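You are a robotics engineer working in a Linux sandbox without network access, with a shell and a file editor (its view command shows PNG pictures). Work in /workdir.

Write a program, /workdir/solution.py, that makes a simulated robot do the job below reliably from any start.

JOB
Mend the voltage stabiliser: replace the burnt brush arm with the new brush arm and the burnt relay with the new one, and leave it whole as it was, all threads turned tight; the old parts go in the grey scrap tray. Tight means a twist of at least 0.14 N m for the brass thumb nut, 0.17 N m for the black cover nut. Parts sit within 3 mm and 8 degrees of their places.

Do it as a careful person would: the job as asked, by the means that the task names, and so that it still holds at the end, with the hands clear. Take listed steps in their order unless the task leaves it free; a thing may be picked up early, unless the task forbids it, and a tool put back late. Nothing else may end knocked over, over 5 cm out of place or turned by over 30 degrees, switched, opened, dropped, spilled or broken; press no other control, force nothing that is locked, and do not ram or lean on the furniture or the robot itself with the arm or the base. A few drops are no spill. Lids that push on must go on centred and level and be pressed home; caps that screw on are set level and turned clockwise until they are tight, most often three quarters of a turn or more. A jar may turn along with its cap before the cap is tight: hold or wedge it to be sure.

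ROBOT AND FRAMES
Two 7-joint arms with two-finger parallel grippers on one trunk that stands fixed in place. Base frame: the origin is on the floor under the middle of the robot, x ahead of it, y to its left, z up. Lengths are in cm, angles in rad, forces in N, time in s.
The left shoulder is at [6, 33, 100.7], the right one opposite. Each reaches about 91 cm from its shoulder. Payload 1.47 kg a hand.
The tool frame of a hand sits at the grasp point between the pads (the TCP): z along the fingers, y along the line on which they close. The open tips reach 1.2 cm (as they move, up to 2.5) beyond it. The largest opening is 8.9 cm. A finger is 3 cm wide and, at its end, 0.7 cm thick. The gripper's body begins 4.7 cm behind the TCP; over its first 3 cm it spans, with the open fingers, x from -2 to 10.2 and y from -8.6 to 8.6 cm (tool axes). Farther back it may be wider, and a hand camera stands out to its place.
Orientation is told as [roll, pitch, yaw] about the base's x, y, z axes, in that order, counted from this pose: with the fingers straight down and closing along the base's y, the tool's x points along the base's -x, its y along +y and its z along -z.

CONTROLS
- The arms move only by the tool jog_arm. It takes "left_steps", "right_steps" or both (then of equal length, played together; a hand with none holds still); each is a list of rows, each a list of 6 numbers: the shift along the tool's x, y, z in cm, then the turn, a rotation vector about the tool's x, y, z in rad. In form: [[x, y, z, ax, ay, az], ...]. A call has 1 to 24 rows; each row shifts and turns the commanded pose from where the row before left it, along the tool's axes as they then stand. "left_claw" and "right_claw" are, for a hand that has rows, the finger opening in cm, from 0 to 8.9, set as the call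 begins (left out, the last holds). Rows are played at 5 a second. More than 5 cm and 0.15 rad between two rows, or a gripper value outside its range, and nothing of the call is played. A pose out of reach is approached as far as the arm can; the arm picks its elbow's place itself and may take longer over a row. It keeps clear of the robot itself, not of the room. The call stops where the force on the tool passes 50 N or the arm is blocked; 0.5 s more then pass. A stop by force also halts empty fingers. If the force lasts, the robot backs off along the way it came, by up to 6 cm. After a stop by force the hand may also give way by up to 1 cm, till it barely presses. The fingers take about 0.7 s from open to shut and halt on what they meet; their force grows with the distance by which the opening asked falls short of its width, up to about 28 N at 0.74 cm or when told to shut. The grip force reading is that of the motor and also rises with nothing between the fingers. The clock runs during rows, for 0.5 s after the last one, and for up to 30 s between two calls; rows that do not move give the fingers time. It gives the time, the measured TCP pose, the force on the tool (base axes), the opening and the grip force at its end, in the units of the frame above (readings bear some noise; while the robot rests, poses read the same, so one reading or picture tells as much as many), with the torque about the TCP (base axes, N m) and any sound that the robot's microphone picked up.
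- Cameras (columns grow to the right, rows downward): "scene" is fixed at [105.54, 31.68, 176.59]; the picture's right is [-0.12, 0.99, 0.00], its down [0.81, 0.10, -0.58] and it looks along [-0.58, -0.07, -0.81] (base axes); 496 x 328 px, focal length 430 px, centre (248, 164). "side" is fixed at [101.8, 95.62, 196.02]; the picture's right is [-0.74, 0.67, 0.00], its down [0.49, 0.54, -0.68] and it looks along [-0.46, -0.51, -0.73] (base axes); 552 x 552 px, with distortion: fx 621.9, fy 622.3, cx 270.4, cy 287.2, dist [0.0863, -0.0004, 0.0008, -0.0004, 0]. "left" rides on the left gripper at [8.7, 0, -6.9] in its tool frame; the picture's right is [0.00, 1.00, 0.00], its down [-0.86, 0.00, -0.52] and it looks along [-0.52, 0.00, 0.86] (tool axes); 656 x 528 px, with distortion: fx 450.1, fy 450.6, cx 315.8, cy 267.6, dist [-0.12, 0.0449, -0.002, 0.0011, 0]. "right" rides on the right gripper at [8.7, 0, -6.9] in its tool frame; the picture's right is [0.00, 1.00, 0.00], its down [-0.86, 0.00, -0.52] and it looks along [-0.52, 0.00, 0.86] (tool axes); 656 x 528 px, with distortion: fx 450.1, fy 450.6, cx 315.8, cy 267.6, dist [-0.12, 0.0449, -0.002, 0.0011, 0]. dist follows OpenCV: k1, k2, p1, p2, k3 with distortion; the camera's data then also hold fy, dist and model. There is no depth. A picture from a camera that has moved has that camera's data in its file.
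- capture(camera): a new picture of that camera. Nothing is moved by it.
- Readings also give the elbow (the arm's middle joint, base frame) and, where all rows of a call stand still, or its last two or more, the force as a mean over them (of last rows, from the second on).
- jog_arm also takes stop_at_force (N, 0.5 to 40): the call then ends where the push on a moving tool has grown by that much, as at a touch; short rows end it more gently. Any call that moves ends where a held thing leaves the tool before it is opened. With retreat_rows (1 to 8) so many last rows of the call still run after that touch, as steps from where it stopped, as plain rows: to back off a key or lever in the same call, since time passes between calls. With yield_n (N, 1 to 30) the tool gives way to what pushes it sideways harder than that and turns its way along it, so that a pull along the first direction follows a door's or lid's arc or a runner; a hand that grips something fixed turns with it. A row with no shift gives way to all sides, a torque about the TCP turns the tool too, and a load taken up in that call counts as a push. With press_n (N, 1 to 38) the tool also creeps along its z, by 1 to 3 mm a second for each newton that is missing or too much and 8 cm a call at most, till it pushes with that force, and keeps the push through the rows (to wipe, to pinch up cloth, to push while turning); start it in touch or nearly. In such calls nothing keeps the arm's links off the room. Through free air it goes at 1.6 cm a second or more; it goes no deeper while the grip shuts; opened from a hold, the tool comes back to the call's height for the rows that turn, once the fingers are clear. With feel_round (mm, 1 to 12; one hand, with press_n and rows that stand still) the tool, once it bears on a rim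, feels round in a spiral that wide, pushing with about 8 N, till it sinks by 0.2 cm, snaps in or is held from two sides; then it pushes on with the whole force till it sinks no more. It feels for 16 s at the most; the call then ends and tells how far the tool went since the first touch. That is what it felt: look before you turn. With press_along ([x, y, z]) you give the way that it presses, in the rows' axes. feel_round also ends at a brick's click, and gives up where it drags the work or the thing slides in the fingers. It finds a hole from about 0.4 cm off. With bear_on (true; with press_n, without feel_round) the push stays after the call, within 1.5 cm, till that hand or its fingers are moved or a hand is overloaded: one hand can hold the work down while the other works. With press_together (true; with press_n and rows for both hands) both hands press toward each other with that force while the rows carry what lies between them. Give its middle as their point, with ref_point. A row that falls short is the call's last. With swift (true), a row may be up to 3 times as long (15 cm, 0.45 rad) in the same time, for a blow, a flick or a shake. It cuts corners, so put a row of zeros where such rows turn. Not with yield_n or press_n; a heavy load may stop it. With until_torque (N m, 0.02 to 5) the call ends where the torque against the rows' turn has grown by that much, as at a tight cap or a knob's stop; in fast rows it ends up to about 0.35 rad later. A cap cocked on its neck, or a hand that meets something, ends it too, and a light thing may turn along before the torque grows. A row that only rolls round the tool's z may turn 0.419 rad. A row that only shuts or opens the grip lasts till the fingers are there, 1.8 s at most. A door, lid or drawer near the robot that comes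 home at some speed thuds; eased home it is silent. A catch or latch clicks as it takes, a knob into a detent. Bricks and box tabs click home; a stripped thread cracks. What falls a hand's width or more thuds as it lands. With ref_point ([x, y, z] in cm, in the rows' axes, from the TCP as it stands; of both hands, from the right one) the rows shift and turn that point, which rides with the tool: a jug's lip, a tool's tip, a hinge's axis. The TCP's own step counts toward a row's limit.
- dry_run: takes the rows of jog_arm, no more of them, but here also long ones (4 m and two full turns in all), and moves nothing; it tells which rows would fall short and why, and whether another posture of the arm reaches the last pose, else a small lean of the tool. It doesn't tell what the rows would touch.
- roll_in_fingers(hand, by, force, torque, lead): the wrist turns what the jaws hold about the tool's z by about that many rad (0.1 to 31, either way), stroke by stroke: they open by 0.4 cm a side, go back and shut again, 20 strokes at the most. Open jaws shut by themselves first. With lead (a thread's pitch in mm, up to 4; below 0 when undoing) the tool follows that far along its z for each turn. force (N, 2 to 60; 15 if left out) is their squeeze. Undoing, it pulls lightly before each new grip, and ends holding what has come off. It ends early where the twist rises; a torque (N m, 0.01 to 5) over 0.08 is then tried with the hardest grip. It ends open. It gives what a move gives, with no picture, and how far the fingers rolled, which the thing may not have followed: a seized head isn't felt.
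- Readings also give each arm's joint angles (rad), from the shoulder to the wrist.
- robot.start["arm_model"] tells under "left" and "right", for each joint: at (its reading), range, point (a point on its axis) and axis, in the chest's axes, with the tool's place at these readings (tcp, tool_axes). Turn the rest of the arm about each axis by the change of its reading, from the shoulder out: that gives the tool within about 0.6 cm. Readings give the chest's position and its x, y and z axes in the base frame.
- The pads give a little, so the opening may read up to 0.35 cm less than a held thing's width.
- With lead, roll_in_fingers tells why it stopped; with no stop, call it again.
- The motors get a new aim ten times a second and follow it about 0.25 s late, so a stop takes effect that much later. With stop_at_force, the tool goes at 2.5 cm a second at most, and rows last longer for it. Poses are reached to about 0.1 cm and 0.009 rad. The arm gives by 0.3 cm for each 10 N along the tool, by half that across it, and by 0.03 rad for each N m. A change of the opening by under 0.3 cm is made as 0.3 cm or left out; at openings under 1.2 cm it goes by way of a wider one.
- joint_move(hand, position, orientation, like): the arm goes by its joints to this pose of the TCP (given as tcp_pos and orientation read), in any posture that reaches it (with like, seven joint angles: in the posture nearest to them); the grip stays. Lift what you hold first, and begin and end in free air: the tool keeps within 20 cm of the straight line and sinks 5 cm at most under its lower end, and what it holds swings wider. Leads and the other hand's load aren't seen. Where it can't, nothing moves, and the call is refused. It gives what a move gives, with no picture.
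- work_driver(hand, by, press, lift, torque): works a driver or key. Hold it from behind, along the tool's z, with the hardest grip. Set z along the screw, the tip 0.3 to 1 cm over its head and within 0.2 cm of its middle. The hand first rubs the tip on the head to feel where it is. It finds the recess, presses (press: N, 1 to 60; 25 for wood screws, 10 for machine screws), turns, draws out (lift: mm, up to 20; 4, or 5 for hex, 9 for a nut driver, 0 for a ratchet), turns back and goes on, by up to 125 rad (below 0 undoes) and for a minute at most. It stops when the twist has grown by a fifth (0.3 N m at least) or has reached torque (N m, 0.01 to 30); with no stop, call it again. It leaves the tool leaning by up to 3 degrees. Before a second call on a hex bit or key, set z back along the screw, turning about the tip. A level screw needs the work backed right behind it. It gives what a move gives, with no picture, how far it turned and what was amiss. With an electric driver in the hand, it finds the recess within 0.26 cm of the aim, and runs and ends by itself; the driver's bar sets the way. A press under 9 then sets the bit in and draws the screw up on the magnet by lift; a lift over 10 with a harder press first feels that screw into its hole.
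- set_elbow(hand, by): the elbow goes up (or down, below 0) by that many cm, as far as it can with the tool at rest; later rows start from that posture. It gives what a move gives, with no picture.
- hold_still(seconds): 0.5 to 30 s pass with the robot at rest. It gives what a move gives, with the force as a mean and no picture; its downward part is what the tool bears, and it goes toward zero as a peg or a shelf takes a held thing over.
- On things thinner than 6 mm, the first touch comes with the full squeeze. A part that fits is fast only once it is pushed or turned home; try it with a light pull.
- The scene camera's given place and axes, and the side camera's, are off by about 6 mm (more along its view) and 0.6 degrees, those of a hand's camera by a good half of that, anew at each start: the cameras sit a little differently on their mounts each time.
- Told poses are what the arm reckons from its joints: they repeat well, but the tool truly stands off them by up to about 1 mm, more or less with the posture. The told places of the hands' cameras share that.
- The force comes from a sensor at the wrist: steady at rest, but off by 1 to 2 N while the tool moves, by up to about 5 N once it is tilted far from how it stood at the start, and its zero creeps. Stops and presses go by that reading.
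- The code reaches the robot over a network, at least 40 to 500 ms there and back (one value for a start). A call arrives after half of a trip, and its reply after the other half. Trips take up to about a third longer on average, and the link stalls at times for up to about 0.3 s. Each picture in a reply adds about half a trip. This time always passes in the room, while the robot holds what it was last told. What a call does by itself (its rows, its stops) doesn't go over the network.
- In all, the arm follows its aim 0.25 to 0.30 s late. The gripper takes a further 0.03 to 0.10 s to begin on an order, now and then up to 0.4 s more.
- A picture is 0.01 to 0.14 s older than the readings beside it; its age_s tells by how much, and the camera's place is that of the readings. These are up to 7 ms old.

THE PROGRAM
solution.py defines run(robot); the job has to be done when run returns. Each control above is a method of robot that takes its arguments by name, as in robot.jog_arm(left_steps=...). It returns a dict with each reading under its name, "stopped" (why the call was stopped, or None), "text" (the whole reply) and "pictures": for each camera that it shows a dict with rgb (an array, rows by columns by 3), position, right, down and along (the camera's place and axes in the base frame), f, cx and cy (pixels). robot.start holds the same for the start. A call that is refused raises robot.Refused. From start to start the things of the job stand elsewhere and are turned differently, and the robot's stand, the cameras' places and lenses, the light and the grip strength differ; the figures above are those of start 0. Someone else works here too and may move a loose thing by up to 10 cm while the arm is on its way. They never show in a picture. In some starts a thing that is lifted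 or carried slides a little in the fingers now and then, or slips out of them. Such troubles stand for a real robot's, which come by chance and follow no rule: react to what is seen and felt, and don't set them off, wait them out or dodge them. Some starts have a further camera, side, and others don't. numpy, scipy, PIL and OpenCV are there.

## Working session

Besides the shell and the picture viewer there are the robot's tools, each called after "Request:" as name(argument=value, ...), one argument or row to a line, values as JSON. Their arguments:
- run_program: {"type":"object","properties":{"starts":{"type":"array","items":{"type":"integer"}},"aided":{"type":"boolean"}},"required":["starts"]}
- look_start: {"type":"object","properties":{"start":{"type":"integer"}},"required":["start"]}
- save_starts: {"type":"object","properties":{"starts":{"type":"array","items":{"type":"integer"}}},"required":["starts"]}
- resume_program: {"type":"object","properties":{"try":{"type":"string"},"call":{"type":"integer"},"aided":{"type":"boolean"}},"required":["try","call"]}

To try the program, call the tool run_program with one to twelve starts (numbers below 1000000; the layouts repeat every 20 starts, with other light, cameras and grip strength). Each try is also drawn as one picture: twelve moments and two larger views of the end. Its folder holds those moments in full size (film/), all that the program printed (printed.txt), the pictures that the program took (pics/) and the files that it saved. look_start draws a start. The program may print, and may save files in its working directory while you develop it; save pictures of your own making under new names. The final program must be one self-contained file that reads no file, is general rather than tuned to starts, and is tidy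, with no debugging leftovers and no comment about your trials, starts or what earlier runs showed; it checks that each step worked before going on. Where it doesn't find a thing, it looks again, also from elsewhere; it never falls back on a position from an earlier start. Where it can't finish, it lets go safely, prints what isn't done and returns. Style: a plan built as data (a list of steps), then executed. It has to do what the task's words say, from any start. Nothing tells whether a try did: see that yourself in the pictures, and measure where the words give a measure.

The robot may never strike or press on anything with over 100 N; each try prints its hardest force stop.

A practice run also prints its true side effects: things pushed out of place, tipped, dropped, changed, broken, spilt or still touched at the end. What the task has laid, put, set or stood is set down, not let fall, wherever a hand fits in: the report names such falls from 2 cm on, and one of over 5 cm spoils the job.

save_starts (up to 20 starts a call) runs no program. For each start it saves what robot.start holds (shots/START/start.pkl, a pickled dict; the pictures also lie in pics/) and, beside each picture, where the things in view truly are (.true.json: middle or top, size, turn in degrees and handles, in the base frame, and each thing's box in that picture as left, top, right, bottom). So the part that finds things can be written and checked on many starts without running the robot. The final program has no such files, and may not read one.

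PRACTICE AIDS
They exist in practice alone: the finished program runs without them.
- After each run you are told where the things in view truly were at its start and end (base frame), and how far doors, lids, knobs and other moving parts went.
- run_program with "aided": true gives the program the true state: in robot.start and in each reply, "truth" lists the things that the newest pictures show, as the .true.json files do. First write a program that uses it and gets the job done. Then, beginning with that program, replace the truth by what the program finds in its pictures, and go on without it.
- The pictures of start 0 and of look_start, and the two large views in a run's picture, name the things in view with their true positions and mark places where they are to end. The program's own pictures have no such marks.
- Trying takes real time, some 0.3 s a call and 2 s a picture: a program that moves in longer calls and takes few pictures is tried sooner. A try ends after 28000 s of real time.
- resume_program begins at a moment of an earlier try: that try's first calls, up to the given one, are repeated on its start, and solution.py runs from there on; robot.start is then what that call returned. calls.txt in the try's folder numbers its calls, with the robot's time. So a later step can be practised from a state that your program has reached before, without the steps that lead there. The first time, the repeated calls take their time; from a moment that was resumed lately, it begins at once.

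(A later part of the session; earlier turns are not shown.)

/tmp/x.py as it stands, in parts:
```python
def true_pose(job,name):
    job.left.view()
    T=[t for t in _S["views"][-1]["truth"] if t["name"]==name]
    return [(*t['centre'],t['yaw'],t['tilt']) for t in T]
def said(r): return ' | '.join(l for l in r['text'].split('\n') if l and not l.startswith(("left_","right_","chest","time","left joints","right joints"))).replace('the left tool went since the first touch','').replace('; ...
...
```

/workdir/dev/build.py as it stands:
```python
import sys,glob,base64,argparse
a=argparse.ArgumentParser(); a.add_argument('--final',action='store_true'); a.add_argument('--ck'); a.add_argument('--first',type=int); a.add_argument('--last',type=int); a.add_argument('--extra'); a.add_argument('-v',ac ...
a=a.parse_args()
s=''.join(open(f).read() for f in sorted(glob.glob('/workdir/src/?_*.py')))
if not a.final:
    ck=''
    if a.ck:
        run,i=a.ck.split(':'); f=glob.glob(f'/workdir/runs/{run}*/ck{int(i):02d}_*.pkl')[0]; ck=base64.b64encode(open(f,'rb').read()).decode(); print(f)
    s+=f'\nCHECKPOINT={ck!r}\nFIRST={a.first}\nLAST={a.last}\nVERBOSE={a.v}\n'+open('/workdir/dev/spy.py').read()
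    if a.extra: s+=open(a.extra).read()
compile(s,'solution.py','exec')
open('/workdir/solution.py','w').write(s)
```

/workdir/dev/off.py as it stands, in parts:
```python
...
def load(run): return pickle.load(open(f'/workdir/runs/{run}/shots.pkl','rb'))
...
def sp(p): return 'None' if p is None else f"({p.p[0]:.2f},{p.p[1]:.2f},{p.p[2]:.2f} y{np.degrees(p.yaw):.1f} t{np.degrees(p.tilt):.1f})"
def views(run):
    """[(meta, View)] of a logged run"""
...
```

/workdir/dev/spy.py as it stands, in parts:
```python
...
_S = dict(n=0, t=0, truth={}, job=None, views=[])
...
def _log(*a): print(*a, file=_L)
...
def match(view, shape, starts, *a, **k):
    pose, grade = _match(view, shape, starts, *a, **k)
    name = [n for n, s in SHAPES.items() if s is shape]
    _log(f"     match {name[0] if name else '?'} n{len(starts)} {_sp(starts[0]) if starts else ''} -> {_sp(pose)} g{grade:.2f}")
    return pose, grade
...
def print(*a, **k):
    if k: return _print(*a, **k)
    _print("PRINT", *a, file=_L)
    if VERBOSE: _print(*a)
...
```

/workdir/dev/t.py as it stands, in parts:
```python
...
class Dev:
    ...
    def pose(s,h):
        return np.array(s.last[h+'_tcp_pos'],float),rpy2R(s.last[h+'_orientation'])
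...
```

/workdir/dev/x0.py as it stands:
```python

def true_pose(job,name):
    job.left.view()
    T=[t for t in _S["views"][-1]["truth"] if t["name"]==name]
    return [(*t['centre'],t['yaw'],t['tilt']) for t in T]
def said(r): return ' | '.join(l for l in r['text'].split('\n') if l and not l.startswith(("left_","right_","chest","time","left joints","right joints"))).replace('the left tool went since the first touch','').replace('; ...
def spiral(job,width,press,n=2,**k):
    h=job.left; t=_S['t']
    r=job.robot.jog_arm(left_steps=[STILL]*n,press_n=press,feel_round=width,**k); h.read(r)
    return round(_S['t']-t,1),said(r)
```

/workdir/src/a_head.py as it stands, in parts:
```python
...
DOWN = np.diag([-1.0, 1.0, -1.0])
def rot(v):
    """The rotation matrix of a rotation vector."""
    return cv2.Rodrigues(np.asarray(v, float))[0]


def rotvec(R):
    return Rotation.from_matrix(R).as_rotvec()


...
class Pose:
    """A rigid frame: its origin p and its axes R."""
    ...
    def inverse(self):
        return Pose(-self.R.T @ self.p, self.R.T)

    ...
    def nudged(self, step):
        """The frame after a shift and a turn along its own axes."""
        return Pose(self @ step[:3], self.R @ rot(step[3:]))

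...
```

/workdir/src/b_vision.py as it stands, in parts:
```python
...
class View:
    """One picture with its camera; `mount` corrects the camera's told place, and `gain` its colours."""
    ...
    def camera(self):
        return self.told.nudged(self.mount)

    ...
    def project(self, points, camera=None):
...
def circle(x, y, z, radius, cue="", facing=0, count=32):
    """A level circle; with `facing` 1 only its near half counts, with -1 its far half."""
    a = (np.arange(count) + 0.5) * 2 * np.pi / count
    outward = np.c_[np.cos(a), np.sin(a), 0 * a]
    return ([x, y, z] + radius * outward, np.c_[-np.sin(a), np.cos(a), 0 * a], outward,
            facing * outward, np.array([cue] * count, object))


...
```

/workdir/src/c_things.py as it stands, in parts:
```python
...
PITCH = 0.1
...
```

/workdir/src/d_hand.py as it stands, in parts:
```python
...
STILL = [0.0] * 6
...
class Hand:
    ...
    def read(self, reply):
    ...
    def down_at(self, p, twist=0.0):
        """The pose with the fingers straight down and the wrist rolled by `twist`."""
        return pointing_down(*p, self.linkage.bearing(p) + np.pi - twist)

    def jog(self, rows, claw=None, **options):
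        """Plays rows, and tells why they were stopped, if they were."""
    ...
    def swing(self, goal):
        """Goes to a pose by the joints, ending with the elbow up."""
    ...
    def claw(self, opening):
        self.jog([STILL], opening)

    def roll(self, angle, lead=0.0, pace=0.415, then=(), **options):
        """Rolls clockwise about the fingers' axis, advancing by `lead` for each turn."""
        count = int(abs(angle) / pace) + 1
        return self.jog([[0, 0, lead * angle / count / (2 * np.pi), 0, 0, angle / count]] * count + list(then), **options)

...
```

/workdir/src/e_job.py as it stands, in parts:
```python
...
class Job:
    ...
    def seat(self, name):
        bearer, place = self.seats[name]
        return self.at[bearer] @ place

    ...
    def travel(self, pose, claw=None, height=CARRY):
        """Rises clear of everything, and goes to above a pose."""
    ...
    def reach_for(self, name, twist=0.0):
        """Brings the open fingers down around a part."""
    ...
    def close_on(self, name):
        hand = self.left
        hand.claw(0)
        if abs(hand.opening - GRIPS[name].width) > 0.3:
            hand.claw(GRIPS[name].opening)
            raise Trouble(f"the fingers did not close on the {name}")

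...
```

View /workdir/pics/m.png

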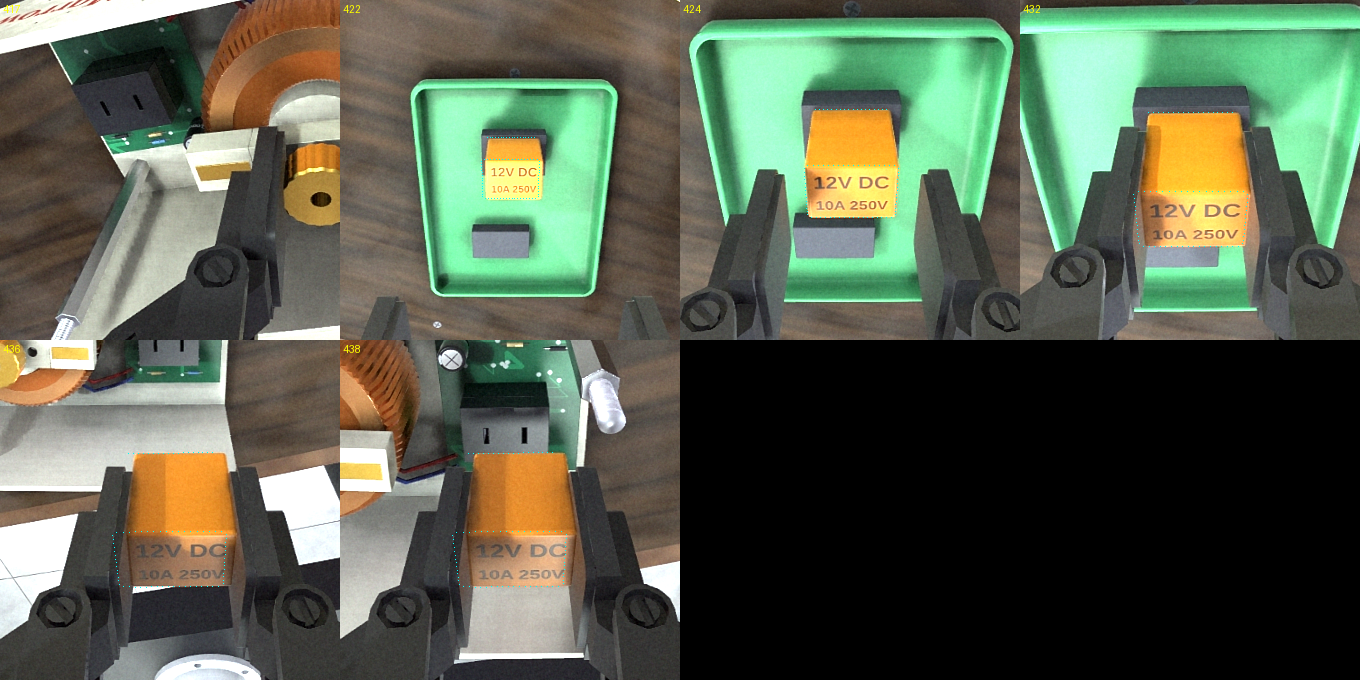

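```bash
cd /workdir; python - <<'EOF'
exec(open('/workdir/dev/off.py').read())
import re
for run in ['009_start0','010_start0','010_start1','010_start2','010_start3','020_start3']:
    M=pickle.load(open(f'runs/{run}/views.pkl','rb')); last=None; P={}
    for l in open(f'runs/{run}/log.txt'):
        m=re.match(r'  #(\d+) .*-> l p\[(.*?)\]',l)
        if m: last=np.array(eval(m.group(2)))
        m=re.match(r'  #(\d+) .*capture camera=left',l)
        if m: P[int(m.group(1))]=last
    D=[]
    for m in M:
        if m['cam']=='left' and P.get(m['n']) is not None:
            p=m['pic']; Rc=np.array([p[k] for k in('right','down','along')]).T
            Rt=Rc@np.array([[0,1,0],[-.857,0,-.516],[-.516,0,.857]])
            D.append(Rt.T@(np.array(p['position'])-P[m['n']]))
    D=np.array(D); m=[m for m in M if m['cam']=='left'][0]
    print(run,len(D),'lens',m['lens'][0],'later',np.median(D,0),D.std(0), m['lens'][1].T.ravel().round(3))
EOF
cat runs/020_start3/pics/$(ls runs/020_start3/pics | grep left.json | head -1); python - <<'EOF'
import pickle
for s in (0,1,2,3):
    d=pickle.load(open(f'/workdir/shots/{s}/start.pkl','rb')); print(d['left_tcp_pos'],d['left_orientation'],d['pictures']['left']['position'],[k for k in d['pictures']['left'] if k!='rgb'], d['pictures']['left'].get('age_s'))
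print(d['text'][:1500])
EOF
```

```text
009_start0 21 lens [ 8.63 -0.12 -6.9 ] later [ 8.712 -0.003 -6.9  ] [0.084 0.084 0.025] [-0.002  1.     0.002 -0.856 -0.001 -0.517 -0.517 -0.002  0.856]
010_start0 23 lens [ 8.63 -0.12 -6.9 ] later [ 8.708  0.003 -6.898] [0.078 0.09  0.02 ] [-0.002  1.     0.002 -0.856 -0.001 -0.517 -0.517 -0.002  0.856]
010_start1 20 lens [ 8.69 -0.07 -6.87] later [ 8.7  -0.01 -6.92] [0.069 0.057 0.02 ] [-0.     1.     0.001 -0.856  0.    -0.517 -0.517 -0.001  0.856]
010_start2 23 lens [ 8.77 -0.01 -6.89] later [ 8.681  0.018 -6.909] [0.088 0.065 0.021] [-0.     1.     0.001 -0.856  0.    -0.516 -0.516 -0.001  0.856]
010_start3 23 lens [ 8.684 -0.121 -6.922] later [ 8.699 -0.007 -6.915] [0.066 0.064 0.025] [-0.001  1.    -0.    -0.856 -0.001 -0.517 -0.517 -0.     0.856]
020_start3 17 lens [ 8.684 -0.121 -6.922] later [ 8.665  0.07  -6.911] [0.032 0.071 0.011] [-0.001  1.    -0.    -0.856 -0.001 -0.517 -0.517 -0.     0.856]
{"position": [57.74, 23.89, 91.26], "right": [-0.2361, -0.9718, 0.0004], "down": [-0.8321, 0.2025, 0.5164], "along": [-0.5018, 0.1216, -0.8563], "f": 450.1, "cx": 315.8, "cy": 267.6, "fy": 450.6, "dist": [-0.12, 0.0449, -0.002, 0.0011, 0], "model": "radial", "age_s": 0.04}[23.4, 69.06, 106.75] [0.0, 0.0, 0.0] [ 14.77  68.94 113.65] ['position', 'right', 'down', 'along', 'f', 'cx', 'cy', 'fy', 'dist', 'model', 'age_s'] 0.04
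[35.03, 46.48, 113.49] [0.0, 0.0, 0.0] [ 26.34  46.41 120.36] ['position', 'right', 'down', 'along', 'f', 'cx', 'cy', 'fy', 'dist', 'model', 'age_s'] 0.043
[48.82, 32.73, 104.62] [0.0, 0.0, 0.0] [ 40.05  32.72 111.51] ['position', 'right', 'down', 'along', 'f', 'cx', 'cy', 'fy', 'dist', 'model', 'age_s'] 0.055
[45.63, 47.4, 104.53] [-0.002, 0.002, -0.002] [ 36.96  47.31 111.47] ['position', 'right', 'down', 'along', 'f', 'cx', 'cy', 'fy', 'dist', 'model', 'age_s'] 0.027
time: 0.0
left_tcp_pos: [45.63, 47.4, 104.53]
left_orientation: [-0.002, 0.002, -0.002]
left_contact_force: [-0.1, 0.1, 0.0]
left_wrist_torque: [-0.01, -0.02, 0.0]
left_width: 8.89
left_grip_force: 0.1
left_joint angles: [-1.573, -0.433, 1.019, 2.007, 0.372, 1.388, 2.471]
left_elbow: [10.49, 23.19, 128.48]
right_tcp_pos: [46.34, -0.79, 109.72]
right_orientation: [0.0, 0.002, -0.005]
right_contact_force: [0.1, 0.1, -0.1]
right_wrist_torque: [-0.01, 0.02, 0.0]
right_width: 8.89
right_grip_force: 0.0
right_joint angles: [0.492, 0.145, 0.202, 1.496, -0.03, 1.506, -2.442]
right_elbow: [13.7, -27.71, 128.91]
chest position: [0.01, -0.0, 100.71]
chest axes: [[1.0, -0.0002, 0.0], [0.0002, 1.0, 0.0], [0.0, 0.0, 1.0]]
```

```bash
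cd /workdir; cat > dev/x3.py <<'EOF'
LENS=Pose([8.7,0,-6.9],np.array([[0,1,0],[-.857,0,-.516],[-.516,0,.857]]).T); LENS.R=rot(rotvec(LENS.R))
def before(job):
    h=job.left
    def cam():
        v=View(job.robot.capture(camera="left")["pictures"]["left"]); return v.told@LENS.inverse()
    goal=h.down_at([55,30,105],0)
    h.swing(goal); cmd=goal
    def show(tag):
        c=cam(); print(f"{tag:14s} cam-cmd",c.p-cmd.p,np.round(1000*rotvec(c.R@cmd.R.T)).astype(int),"read-cam",h.pose.p-c.p,np.round(1000*rotvec(h.pose.R@c.R.T)).astype(int))
    def go(rows,tag,**k):
        nonlocal cmd
        r=job.robot.jog_arm(left_steps=[list(map(float,x)) for x in rows],**k); h.read(r)
        for x in rows: cmd=cmd.nudged(np.array(x,float))
        show(tag); return r
    show('swing')
    r=go([STILL],'still'); print(list(r['pictures']),[k for k in r if not k.startswith('right')])
    for k in range(4): go([[0.03,0,0,0,0,0]],'x.03')
    for k in range(4): go([[0,0.03,0,0,0,0]],'y.03')
    for k in range(4): go([[0,-0.03,0,0,0,0]],'y-.03')
    go([[0,0,2,0,0,0]]*3,'z6'); go([STILL]*3,'still')
    go([[0,2,0,0,0,0]]*3,'y6'); go([STILL]*3,'still')
    go([[0,-2,0,0,0,0]]*3+[STILL],'y-6'); go([STILL]*3,'still')
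    go([[0,0,0,0,0,0.4]]*6,'roll2.4'); go([STILL]*3,'still')
    for k in range(3): go([[0,0,0,0,0,-0.4]]*4,'roll-1.6')
    go([STILL]*3,'still'); go([STILL]*10,'still')
    for k in range(3): go([[0,0,0,0,0,0.4]]*4,'roll1.6')
    go([[0,0,-2,0,0,0]]*2,'z-4'); go([[0,0,0.15,0,0,0]]*10,'z1.5',stop_at_force=5)
    r=job.robot.hold_still(seconds=2); h.read(r); show('hold')
EOF
python dev/build.py --last 0 --extra dev/x3.py -v
```

```text
(no output)
```

Request:
run_program(
  starts=[3],
)

```text
start 3: the program ran to its end; ended at 57 s after 67 calls; force stops 0; side effects: none; picture: runs/021_start3/film.png
truly, at the start (base frame, cm): voltage stabiliser middle [51.3, 30.6, 81.1], turned -104.0 degrees; new brush arm middle [51.3, -3.2, 77.6], turned -72.0 degrees; red steel cover middle [51.3, 30.6, 82.4], turned -104.0 degrees; new relay middle [57.0, -1.2, 78.9], turned -72.0 degrees; black cover nut middle [53.5, 22.9, 85.8], turned -104.0 degrees; black cover nut middle [49.1, 38.4, 85.8], turned -104.0 degrees; scrap top [59.5, -19.5, 76.4], turned -70.0 degrees; green spares tray middle [54.1, -2.1, 76.8], turned -72.0 degrees; grey scrap tray middle [59.5, -19.5, 77.4], turned -70.0 degrees; large screwdriver middle [86.0, 38.5, 77.1], turned -15.0 degrees; soldering iron cord middle [77.1, 33.5, 76.7]; iron temperature wheel middle [77.4, 64.6, 77.9], turned to 25.0 degrees (shut -125.0, open 125.0)
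truly, at the end (base frame, cm): voltage stabiliser middle [51.3, 30.6, 81.1], turned -104.0 degrees; new brush arm middle [51.3, -3.2, 77.6], turned -72.0 degrees; red steel cover middle [51.3, 30.6, 82.4], turned -104.0 degrees; new relay middle [57.0, -1.2, 78.9], turned -72.0 degrees; black cover nut middle [53.5, 22.9, 85.8], turned -104.0 degrees; black cover nut middle [49.1, 38.4, 85.8], turned -104.0 degrees; scrap top [59.5, -19.5, 76.4], turned -70.0 degrees; soldering iron cord middle [77.1, 33.5, 76.7]; green spares tray middle [54.1, -2.1, 76.8], turned -72.0 degrees; large screwdriver middle [86.0, 38.5, 77.1], turned -15.0 degrees; grey scrap tray middle [59.5, -19.5, 77.4], turned -70.0 degrees; nipper handle middle [86.6, 39.0, 77.8], turned to 29.8 degrees (shut 0.0, open 30.0); wire nippers middle [85.8, 43.7, 76.7], turned 5.0 degrees; small screwdriver middle [88.3, 34.2, 76.7], turned -18.0 degrees
truly, parts that move: iron temperature wheel turns from -125 (shut) to 125 (open) degrees: 25 at the start, 25 to 25 on the way, 25 at the end; nipper handle turns from 0 (shut) to 30 (open) degrees: 29.8 at the start, 29.8 to 29.8 on the way, 29.8 at the end
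03 -0.01 -0.  ] [-2  3  0] read-cam [ 0.05  0.06 -0.02] [ 0 -1  2]
y.03           cam-cmd [-0.06 -0.07 -0.02] [-2  3  0] read-cam [ 0.02  0.07 -0.02] [ 0 -1  2]
y.03           cam-cmd [-0.06 -0.03 -0.02] [-2  3  0] read-cam [ 0.02  0.07 -0.02] [ 0 -1  2]
y.03           cam-cmd [-0.06 -0.01 -0.02] [-2  3  0] read-cam [ 0.02  0.07 -0.02] [ 0 -1  2]
y-.03          cam-cmd [-0.06 -0.03 -0.02] [-2  3  0] read-cam [ 0.02  0.07 -0.02] [ 0 -1  2]
y-.03          cam-cmd [-0.06 -0.06 -0.02] [-2  3  0] read-cam [ 0.02  0.07 -0.02] [ 0 -1  2]
y-.03          cam-cmd [-0.06 -0.09 -0.02] [-2  3  0] read-cam [ 0.02  0.07 -0.02] [ 0 -1  2]
y-.03          cam-cmd [ 0.   -0.06 -0.  ] [-2  3  0] read-cam [ 0.02  0.07 -0.02] [ 0 -1  2]
z6             cam-cmd [-0.05 -0.07 -0.07] [-2  4  0] read-cam [0.   0.1  0.03] [ 0 -2  2]
still          cam-cmd [-0.04 -0.09 -0.03] [-2  3  0] read-cam [0.04 0.08 0.  ] [ 0 -1  2]
y6             cam-cmd [ 0.   -0.07  0.03] [-1  3 -1] read-cam [ 0.02  0.06 -0.06] [ 1 -1  2]
still          cam-cmd [ 0.   -0.03  0.02] [-2  3  0] read-cam [ 0.04  0.06 -0.05] [ 0 -1  2]
y-6            cam-cmd [-0.1  -0.07  0.05] [-2  3 -1] read-cam [ 0.05  0.07 -0.04] [ 0 -1  2]
still          cam-cmd [-0.1  -0.06  0.04] [-2  3 -1] read-cam [ 0.05  0.07 -0.04] [ 0 -1  2]
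roll2.4        cam-cmd [ 0.05 -0.08  0.02] [-1  1 -3] read-cam [-0.01  0.05  0.01] [-1  0  1]
still          cam-cmd [ 0.03 -0.05  0.02] [-1  1  0] read-cam [-0.04  0.04 -0.01] [-1  0  2]
roll-1.6       cam-cmd [-0.01 -0.01 -0.01] [-1  4  2] read-cam [ 0.02 -0.    0.01] [ 0 -3  5]
roll-1.6       cam-cmd [-0.04 -0.1  -0.  ] [-4  3  0] read-cam [ 0.06  0.08 -0.01] [ 3 -1  5]
roll-1.6       cam-cmd [ 0.   -0.18  0.01] [-2 -2 -2] read-cam [-0.    0.1  -0.02] [3 1 4]
still          cam-cmd [ 0.01 -0.18  0.01] [-2 -2 -4] read-cam [-0.    0.11 -0.02] [3 0 3]
still          cam-cmd [ 0.01 -0.18  0.01] [-2 -2 -4] read-cam [-0.    0.11 -0.02] [3 0 3]
roll1.6        cam-cmd [-0.03 -0.13 -0.01] [-4  4 -4] read-cam [0.04 0.09 0.  ] [ 2 -1 -1]
roll1.6        cam-cmd [-0.02 -0.04 -0.01] [1 5 0] read-cam [ 0.03  0.02 -0.  ] [ 0 -2 -1]
roll1.6        cam-cmd [ 0.04 -0.04 -0.02] [ 1  0 -1] read-cam [-0.04  0.02 -0.  ] [1 1 0]
z-4            cam-cmd [-0.01 -0.08  0.01] [ 1  0 -3] read-cam [-0.03  0.08  0.  ] [-1  0  1]
z1.5           cam-cmd [ 0.04 -0.07 -0.01] [ 1  1 -3] read-cam [-0.04  0.07  0.02] [1 0 1]
hold           cam-cmd [ 0.04 -0.08  0.01] [ 1  1 -3] read-cam [-0.03  0.08  0.02] [1 1 1]
calls 67 time 56.7
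```

```bash
cd /workdir; head -12 runs/021_start3/printed.txt | cut -c1-420; grep -n "roll_in" runs/020_start3/log.txt | cut -c1-400; ls runs | tail -3
```

```text
swing          cam-cmd [-0.04 -0.12 -0.03] [-2  4 -1] read-cam [ 0.06  0.09 -0.02] [ 0 -1  2]
still          cam-cmd [-0.05 -0.09 -0.02] [-2  3  0] read-cam [ 0.07  0.07 -0.01] [ 0 -1  2]
[] ['stopped', 'text', 'time', 'left_tcp_pos', 'left_orientation', 'left_contact_force', 'left_mean force', 'left_wrist_torque', 'left_width', 'left_grip_force', 'left_joint angles', 'left_elbow', "left joints allow a turn about the tool's z of", 'chest position', 'chest axes', 'pictures']
x.03           cam-cmd [-0.08 -0.09 -0.02] [-2  3  0] read-cam [ 0.07  0.07 -0.01] [ 0 -1  2]
x.03           cam-cmd [-0.11 -0.09 -0.02] [-2  3  0] read-cam [ 0.07  0.07 -0.01] [ 0 -1  2]
x.03           cam-cmd [-0.01 -0.04 -0.  ] [-2  3  0] read-cam [ 0.04  0.07 -0.02] [ 0 -1  2]
x.03           cam-cmd [-0.04 -0.04 -0.  ] [-2  3  0] read-cam [ 0.05  0.06 -0.02] [ 0 -1  2]
y.03           cam-cmd [-0.03 -0.01 -0.  ] [-2  3  0] read-cam [ 0.05  0.06 -0.02] [ 0 -1  2]
y.03           cam-cmd [-0.06 -0.07 -0.02] [-2  3  0] read-cam [ 0.02  0.07 -0.02] [ 0 -1  2]
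y.03           cam-cmd [-0.06 -0.03 -0.02] [-2  3  0] read-cam [ 0.02  0.07 -0.02] [ 0 -1  2]
y.03           cam-cmd [-0.06 -0.01 -0.02] [-2  3  0] read-cam [ 0.02  0.07 -0.02] [ 0 -1  2]
y-.03          cam-cmd [-0.06 -0.03 -0.02] [-2  3  0] read-cam [ 0.02  0.07 -0.02] [ 0 -1  2]
37:  #397 t804.8 roll_in_fingers by=31 force=28 torque=0.2 lead=1 -> l p[52.27,33.05,85.22] F[0.91,0.38,-0.16] Tz0.01 w3.19 q3,7=0.164,-2.62  fingers rolled: 18.326 | strokes: 7
019_start3
020_start3
021_start3
```

```bash
cd /workdir; cat > dev/x4.py <<'EOF'
def tq_curve(job,limit,step=0.06,n=16):
    h=job.left; out=[]
    for k in range(n):
        r=job.robot.jog_arm(left_steps=[[0,0,0,0,0,step]]+[STILL]*2); h.read(r); out.append(f"{h.twist:.2f}:{h.torque[2]:.2f}{said(r)}")
        if abs(h.torque[2])>limit: break
    _log('X  tq',' '.join(out))
def rif(job,**k):
    h=job.left; t=_S['t']; r=job.robot.roll_in_fingers(hand="left",**k); h.read(r); _log('X  rif',k,round(_S['t']-t),said(r),h.pose.p,round(h.twist,2),h.opening,r['stopped'])
def extra(job):
    h=job.left
    for name in ("first cover nut","second cover nut"):
        job.at[name]=job.seat(name); job.reach_for(name,1.5); job.close_on(name); _log('X',name,true_pose(job,"black cover nut"),true_pose(job,"voltage stabiliser"))
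        tq_curve(job,2,-0.05,8)
        h.roll(-2.5-h.twist,PITCH)
        if name[0]=='f':
            for pace,tq in ((0.415,0.1),(0.415,0.16),(0.2,0.1),(0.1,0.1),(0.1,0.2)):
                s=h.roll(2.6-h.twist,PITCH,pace,until_torque=tq); t1=h.torque[2]; h.jog([STILL]*2); _log('X stroke',pace,tq,bool(s),round(h.twist,2),t1,h.torque[2],h.force)
                h.roll(-1.5-h.twist,PITCH)
            h.roll(1.0-h.twist,PITCH,0.1,until_torque=0.1)
            tq_curve(job,0.3,0.05,24); h.claw(3.4); _log('X',true_pose(job,"black cover nut"))
            h.roll(-1.5-h.twist); h.claw(0); _log('X regrip'); tq_curve(job,1.5,0.05,30)
        else:
            h.claw(3.4); h.roll(-h.twist); rif(job,by=31,force=28,torque=0.25,lead=1); _log('X',true_pose(job,"black cover nut"))
            h.roll(-h.twist); h.claw(0); tq_curve(job,0.33,0.04,12)
        h.claw(3.4); _log('X',true_pose(job,"black cover nut"),true_pose(job,"voltage stabiliser")); job.travel(h.pose)
EOF
cat dev/x0.py dev/x4.py > /tmp/x.py; python dev/build.py --last 2 --extra /tmp/x.py
python - <<'EOF'
exec(open('/workdir/src/a_head.py').read())
import pickle
for s in range(20):
    d=pickle.load(open(f'/workdir/shots/{s}/start.pkl','rb')); o=[]
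    for h in('left','right'):
        T=Pose(d[h+'_tcp_pos'],Rotation.from_euler('xyz',d[h+'_orientation']).as_matrix()@DOWN); p=d['pictures'][h]
        o.append(np.round(T.inverse()@np.array(p['position']),2)); o.append(np.round(T.R.T@np.array(p['along']),3))
    if s%3==0: print(s,*o)
EOF
```

```text
0 [ 8.63 -0.12 -6.9 ] [-0.517 -0.002  0.856] [ 8.6   0.02 -6.91] [-0.518 -0.001  0.855]
3 [ 8.68 -0.12 -6.92] [-0.517 -0.     0.856] [ 8.63  0.03 -6.9 ] [-0.517 -0.002  0.856]
6 [ 8.7  -0.09 -6.91] [-0.517 -0.001  0.856] [ 8.63  0.   -6.94] [-0.517 -0.     0.856]
9 [ 8.61  0.05 -6.87] [-0.517 -0.001  0.856] [ 8.72  0.03 -6.92] [-0.517 -0.     0.856]
12 [ 8.57  0.03 -6.92] [-0.517 -0.     0.856] [ 8.7   0.   -6.92] [-0.517  0.001  0.856]
15 [ 8.55  0.06 -6.9 ] [-0.516  0.001  0.856] [ 8.71  0.04 -6.93] [-0.517  0.001  0.856]
18 [ 8.73  0.1  -6.9 ] [-0.517  0.     0.856] [ 8.71 -0.03 -6.94] [-0.517 -0.     0.856]
```

Request:
run_program(
  starts=[3,2],
  aided=true,
)

```text
start 3: the program ran to its end; ended at 305 s after 173 calls; force stops 0; side effects: none; picture: runs/022_start3/film.png
truly, at the start (base frame, cm): voltage stabiliser middle [51.3, 30.6, 81.1], turned -104.0 degrees; new brush arm middle [51.3, -3.2, 77.6], turned -72.0 degrees; red steel cover middle [51.3, 30.6, 82.4], turned -104.0 degrees; new relay middle [57.0, -1.2, 78.9], turned -72.0 degrees; black cover nut middle [53.5, 22.9, 85.8], turned -104.0 degrees; black cover nut middle [49.1, 38.4, 85.8], turned -104.0 degrees; scrap top [59.5, -19.5, 76.4], turned -70.0 degrees; green spares tray middle [54.1, -2.1, 76.8], turned -72.0 degrees; grey scrap tray middle [59.5, -19.5, 77.4], turned -70.0 degrees; large screwdriver middle [86.0, 38.5, 77.1], turned -15.0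 degrees; soldering iron cord middle [77.1, 33.5, 76.7]; iron temperature wheel middle [77.4, 64.6, 77.9], turned to 25.0 degrees (shut -125.0, open 125.0)
truly, at the end (base frame, cm): voltage stabiliser middle [51.3, 30.6, 81.1], turned -104.0 degrees; new brush arm middle [51.3, -3.2, 77.6], turned -72.0 degrees; red steel cover middle [51.3, 30.6, 82.4], turned -104.0 degrees; new relay middle [57.0, -1.2, 78.9], turned -72.0 degrees; black cover nut middle [53.5, 22.9, 85.8], turned -139.0 degrees; black cover nut middle [49.1, 38.4, 85.8], turned -139.0 degrees; scrap top [59.5, -19.5, 76.4], turned -70.0 degrees; green spares tray middle [54.1, -2.1, 76.8], turned -72.0 degrees; soldering iron cord middle [77.1, 33.5, 76.7]; large screwdriver middle [86.0, 38.5, 77.1], turned -15.0 degrees; small screwdriver middle [88.3, 34.2, 76.7], turned -18.0 degrees; nipper handle middle [86.6, 39.0, 77.8], turned to 29.8 degrees (shut 0.0, open 30.0); wire nippers middle [85.8, 43.7, 76.7], turned 5.0 degrees
truly, parts that move: iron temperature wheel turns from -125 (shut) to 125 (open) degrees: 25 at the start, 25 to 25 on the way, 25 at the end; nipper handle turns from 0 (shut) to 30 (open) degrees: 29.8 at the start, 29.8 to 29.8 on the way, 29.8 at the end; tweezer leaf turns from 0 (shut) to 3 (open) degrees: 3.2 at the start, 3.2 to 3.2 on the way, 3.2 at the end
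calls 173 time 305.0

start 2: the program ran to its end; ended at 310 s after 180 calls; force stops 0; side effects: none; picture: runs/022_start2/film.png
truly, at the start (base frame, cm): voltage stabiliser middle [51.7, 10.1, 81.1], turned -20.0 degrees; new brush arm middle [50.2, -11.5, 77.6], turned -83.0 degrees; red steel cover middle [51.7, 10.1, 82.4], turned -20.0 degrees; new relay middle [56.1, -10.7, 78.9], turned -83.0 degrees; black cover nut middle [59.7, 11.5, 85.8], turned -20.0 degrees; black cover nut middle [43.8, 8.7, 85.8], turned -20.0 degrees; scrap top [56.7, -27.1, 76.4], turned -97.0 degrees; green spares tray middle [53.1, -11.0, 76.8], turned -83.0 degrees; grey scrap tray middle [56.7, -27.1, 77.4], turned -97.0 degrees; large screwdriver middle [86.0, 28.5, 77.1], turned -15.0 degrees; soldering iron cord middle [77.1, 23.5, 76.7]
truly, at the end (base frame, cm): voltage stabiliser middle [51.7, 10.1, 81.1], turned -20.0 degrees; new brush arm middle [50.2, -11.5, 77.6], turned -83.0 degrees; red steel cover middle [51.7, 10.1, 82.4], turned -20.0 degrees; new relay middle [56.1, -10.7, 78.9], turned -83.0 degrees; black cover nut middle [59.7, 11.5, 85.8], turned -42.0 degrees; black cover nut middle [43.8, 8.7, 85.8], turned -55.0 degrees; scrap top [56.7, -27.1, 76.4], turned -97.0 degrees; soldering iron cord middle [77.1, 23.5, 76.7]; green spares tray middle [53.1, -11.0, 76.8], turned -83.0 degrees; grey scrap tray middle [56.7, -27.1, 77.4], turned -97.0 degrees; steel parts dish middle [82.0, -23.0, 77.0], turned -90.0 degrees
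truly, parts that move: iron temperature wheel turns from -125 (shut) to 125 (open) degrees: 25 at the start, 25 to 25 on the way, 25 at the end; nipper handle turns from 0 (shut) to 30 (open) degrees: 29.8 at the start, 29.8 to 29.8 on the way, 29.8 at the end
calls 180 time 310.1
```

```bash
cd /workdir; for r in runs/022_*; do echo $r; grep -E "^X|Error|Trouble" $r/log.txt | cut -c1-520; done
```

```text
runs/022_start2
X first cover nut [(59.7, 11.5, 85.8, -20.0, 0), (43.8, 8.7, 85.8, -20.0, 0)] [(51.7, 10.1, 81.1, -20.0, 0)]
X  tq 1.44:-0.11 1.40:-0.08 1.34:-0.04 1.29:-0.06 1.24:-0.01 1.19:-0.03 1.14:-0.02 1.09:-0.01
X stroke 0.415 0.1 True 1.4 -0.06 0.04 [1.54 0.8  0.95]
X stroke 0.415 0.16 True 1.71 -0.16 0.04 [-1.22 -1.49  0.65]
X stroke 0.2 0.1 True 1.64 -0.07 0.07 [-0.59 -0.25  0.56]
X stroke 0.1 0.1 True 1.53 -0.07 -0.08 [-0.7  -0.08  0.73]
X stroke 0.1 0.2 True 1.74 -0.17 -0.13 [-0.74 -0.08  0.71]
X  tq 1.05:0.02 1.10:0.01 1.15:0.03 1.20:0.00 1.25:0.02 1.30:0.01 1.35:-0.02 1.41:0.03 1.45:0.06 1.50:0.02 1.55:0.03 1.60:0.06 1.65:0.12 1.70:0.06 1.75:0.00 1.80:0.11 1.85:0.21 1.90:0.07 1.94:0.07 2.00:0.24 2.04:0.25 2.09:0.23 2.14:0.26 2.19:0.22
X [(59.7, 11.5, 85.8, -20.0, 0), (43.8, 8.7, 85.8, -48.0, 0)]
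X regrip
X  tq -1.45:0.30 -1.41:0.29 -1.35:0.28 -1.30:0.24 -1.25:0.16 -1.20:0.12 -1.15:0.03 -1.10:0.03 -1.05:-0.04 -1.00:0.21 -0.96:0.30 -0.91:0.30 -0.86:0.23 -0.81:0.19 -0.76:0.21 -0.71:0.32 -0.66:0.07 -0.60:0.12 -0.55:0.14 -0.51:0.22 -0.46:-0.01 -0.40:0.06 -0.35:0.08 -0.31:0.01 -0.26:0.22 -0.21:0.42 -0.16:0.34 -0.11:0.33 -0.06:0.24 -0.01:0.05
X [(59.7, 11.5, 85.8, -20.0, 0), (43.8, 8.7, 85.8, -55.0, 0)] [(51.7, 10.1, 81.1, -20.0, 0)]
X second cover nut [(59.7, 11.5, 85.8, -20.0, 0), (43.8, 8.7, 85.8, -55.0, 0)] [(51.7, 10.1, 81.1, -20.0, 0)]
X  tq 1.37:-0.05 1.32:-0.05 1.27:-0.02 1.22:-0.08 1.18:-0.02 1.13:-0.02 1.09:-0.02 1.04:-0.03
X  rif {'by': 31, 'force': 28, 'torque': 0.25, 'lead': 1} 25 fingers rolled: 3.77 | strokes: 4 | stopped: the twist at the wrist rose to the torque asked for [59.67 11.55 87.78] -0.12 3.6 the twist at the wrist rose to the torque asked for
X [(59.7, 11.5, 85.8, -40.0, 0), (43.8, 8.7, 85.8, -55.0, 0)]
X  tq 0.03:0.09 0.07:0.09 0.10:0.00 0.14:0.04 0.18:-0.05 0.22:-0.16 0.26:0.25 0.29:0.32 0.33:0.34
X [(59.7, 11.5, 85.8, -42.0, 0), (43.8, 8.7, 85.8, -55.0, 0)] [(51.7, 10.1, 81.1, -20.0, 0)]
runs/022_start3
X first cover nut [(53.5, 22.9, 85.8, -104.0, 0), (49.1, 38.4, 85.8, -104.0, 0)] [(51.3, 30.6, 81.1, -104.0, 0)]
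X  tq 1.45:-0.04 1.39:-0.08 1.34:0.00 1.29:0.00 1.25:-0.02 1.20:-0.04 1.15:-0.02 1.11:-0.02
X stroke 0.415 0.1 True 1.42 -0.17 -0.02 [ 1.93 -0.76  0.33]
X stroke 0.415 0.16 True 1.46 -0.2 -0.13 [1.08 0.67 0.42]
X stroke 0.2 0.1 True 1.27 -0.1 0.0 [0.69 0.62 0.57]
X stroke 0.1 0.1 True 1.23 0.06 0.11 [0.31 0.25 0.04]
X stroke 0.1 0.2 True 1.46 -0.06 -0.14 [-0.28  0.36  0.58]
X  tq 1.06:0.03 1.11:0.01 1.16:0.07 1.21:-0.01 1.26:0.08 1.30:-0.04 1.35:0.10 1.41:0.09 1.45:0.10 1.50:0.23 1.55:0.13 1.60:0.15 1.66:0.14 1.70:0.28 1.75:0.20 1.80:0.32
X [(53.5, 22.9, 85.8, -104.0, 0), (49.1, 38.4, 85.8, -129.0, 0)]
X regrip
X  tq -1.46:0.07 -1.41:0.24 -1.36:0.31 -1.31:0.35 -1.26:0.35 -1.22:0.32 -1.16:0.27 -1.11:0.34 -1.06:0.22 -1.01:0.30 -0.95:0.18 -0.90:0.17 -0.86:0.10 -0.81:0.08 -0.76:0.05 -0.70:-0.03 -0.66:0.17 -0.61:0.28 -0.56:0.36 -0.51:0.32 -0.47:0.37 -0.41:0.27 -0.36:0.22 -0.30:0.30 -0.26:0.25 -0.21:0.22 -0.16:0.01 -0.11:-0.04 -0.06:0.06 -0.01:0.14
X [(53.5, 22.9, 85.8, -104.0, 0), (49.1, 38.4, 85.8, -139.0, 0)] [(51.3, 30.6, 81.1, -104.0, 0)]
X second cover nut [(53.5, 22.9, 85.8, -104.0, 0), (49.1, 38.4, 85.8, -139.0, 0)] [(51.3, 30.6, 81.1, -104.0, 0)]
X  tq 1.44:-0.11 1.40:-0.08 1.34:-0.07 1.29:-0.06 1.25:0.00 1.19:0.02 1.15:-0.02 1.10:-0.01
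X  rif {'by': 31, 'force': 28, 'torque': 0.25, 'lead': 1} 28 fingers rolled: 4.241 | strokes: 4 | stopped: the twist at the wrist rose to the torque asked for [53.45 22.88 87.71] 0.93 3.53 the twist at the wrist rose to the torque asked for
X [(53.5, 22.9, 85.8, -137.0, 0), (49.1, 38.4, 85.8, -139.0, 0)]
X  tq 0.04:0.09 0.09:0.03 0.12:-0.04 0.16:0.02 0.21:0.01 0.24:0.06 0.28:0.08 0.32:0.28 0.35:0.30 0.39:0.35
X [(53.5, 22.9, 85.8, -139.0, 0), (49.1, 38.4, 85.8, -139.0, 0)] [(51.3, 30.6, 81.1, -104.0, 0)]
```

```bash
cd /workdir; cat >> dev/off.py <<'EOF'
def ortho(v,frame,z,xr,yr,s=28):
    xs,ys=np.arange(xr[0],xr[1],1/s),np.arange(yr[1],yr[0],-1/s)
    P=np.dstack([*np.meshgrid(xs,ys),np.full((len(ys),len(xs)),z)])
    px=v.project(frame@P).astype(np.float32)
    im=np.clip(cv2.remap(v.rgb,px,None,cv2.INTER_CUBIC)*1.15,0,255).astype(np.uint8)
    for x in range(int(np.ceil(xr[0])),int(xr[1])+1):
        for y in range(int(np.ceil(yr[0])),int(yr[1])+1):
            cv2.circle(im,(int((x-xr[0])*s),int((yr[1]-y)*s)),2 if x%5==0 and y%5==0 else 1,(255,0,255) if x==0 or y==0 else (0,255,255),-1)
    return im
EOF
python - <<'EOF'
exec(open('/workdir/dev/off.py').read())
V={v.m['n']:v for v in views('020_start3')}
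print([(n,np.round(v.camera.p).tolist()) for n,v in V.items()][:9])
ch=V[436].m['at']['chassis']; tr=V[422].m['at']['spares tray']
ims=[ortho(V[393],ch,3.3,(-9,9),(-6.5,6.5),36),ortho(V[438],ch,3.3,(0,9),(-6.5,6.5),36),ortho(V[422],tr,1.4,(-6,6),(-7.5,7.5),31)]
H=max(i.shape[0] for i in ims)
Image.fromarray(np.hstack([np.pad(i,((0,H-i.shape[0]),(0,4),(0,0))) for i in ims])).save('pics/m.png')
print(sp(tr.inverse()@V[422].m['at']['new relay']), sp(ch.inverse()@V[393].camera), sp(ch.inverse()@V[438].camera),sp(tr.inverse()@V[422].camera))
EOF
```

```text
[(384, [63.0, -25.0, 103.0]), (393, [62.0, 33.0, 101.0]), (396, [61.0, 33.0, 93.0]), (398, [44.0, 29.0, 93.0]), (399, [44.0, 29.0, 93.0]), (417, [44.0, 37.0, 93.0]), (422, [66.0, 2.0, 101.0]), (424, [66.0, 1.0, 92.0]), (432, [66.0, 1.0, 89.0])]
(0.20,-3.04,1.70 y-180.0 t0.0) (-4.91,9.42,25.30 y13.5 t148.8) (5.36,8.22,17.04 y-0.9 t148.7) (0.14,-12.00,25.55 y180.0 t148.7)
```

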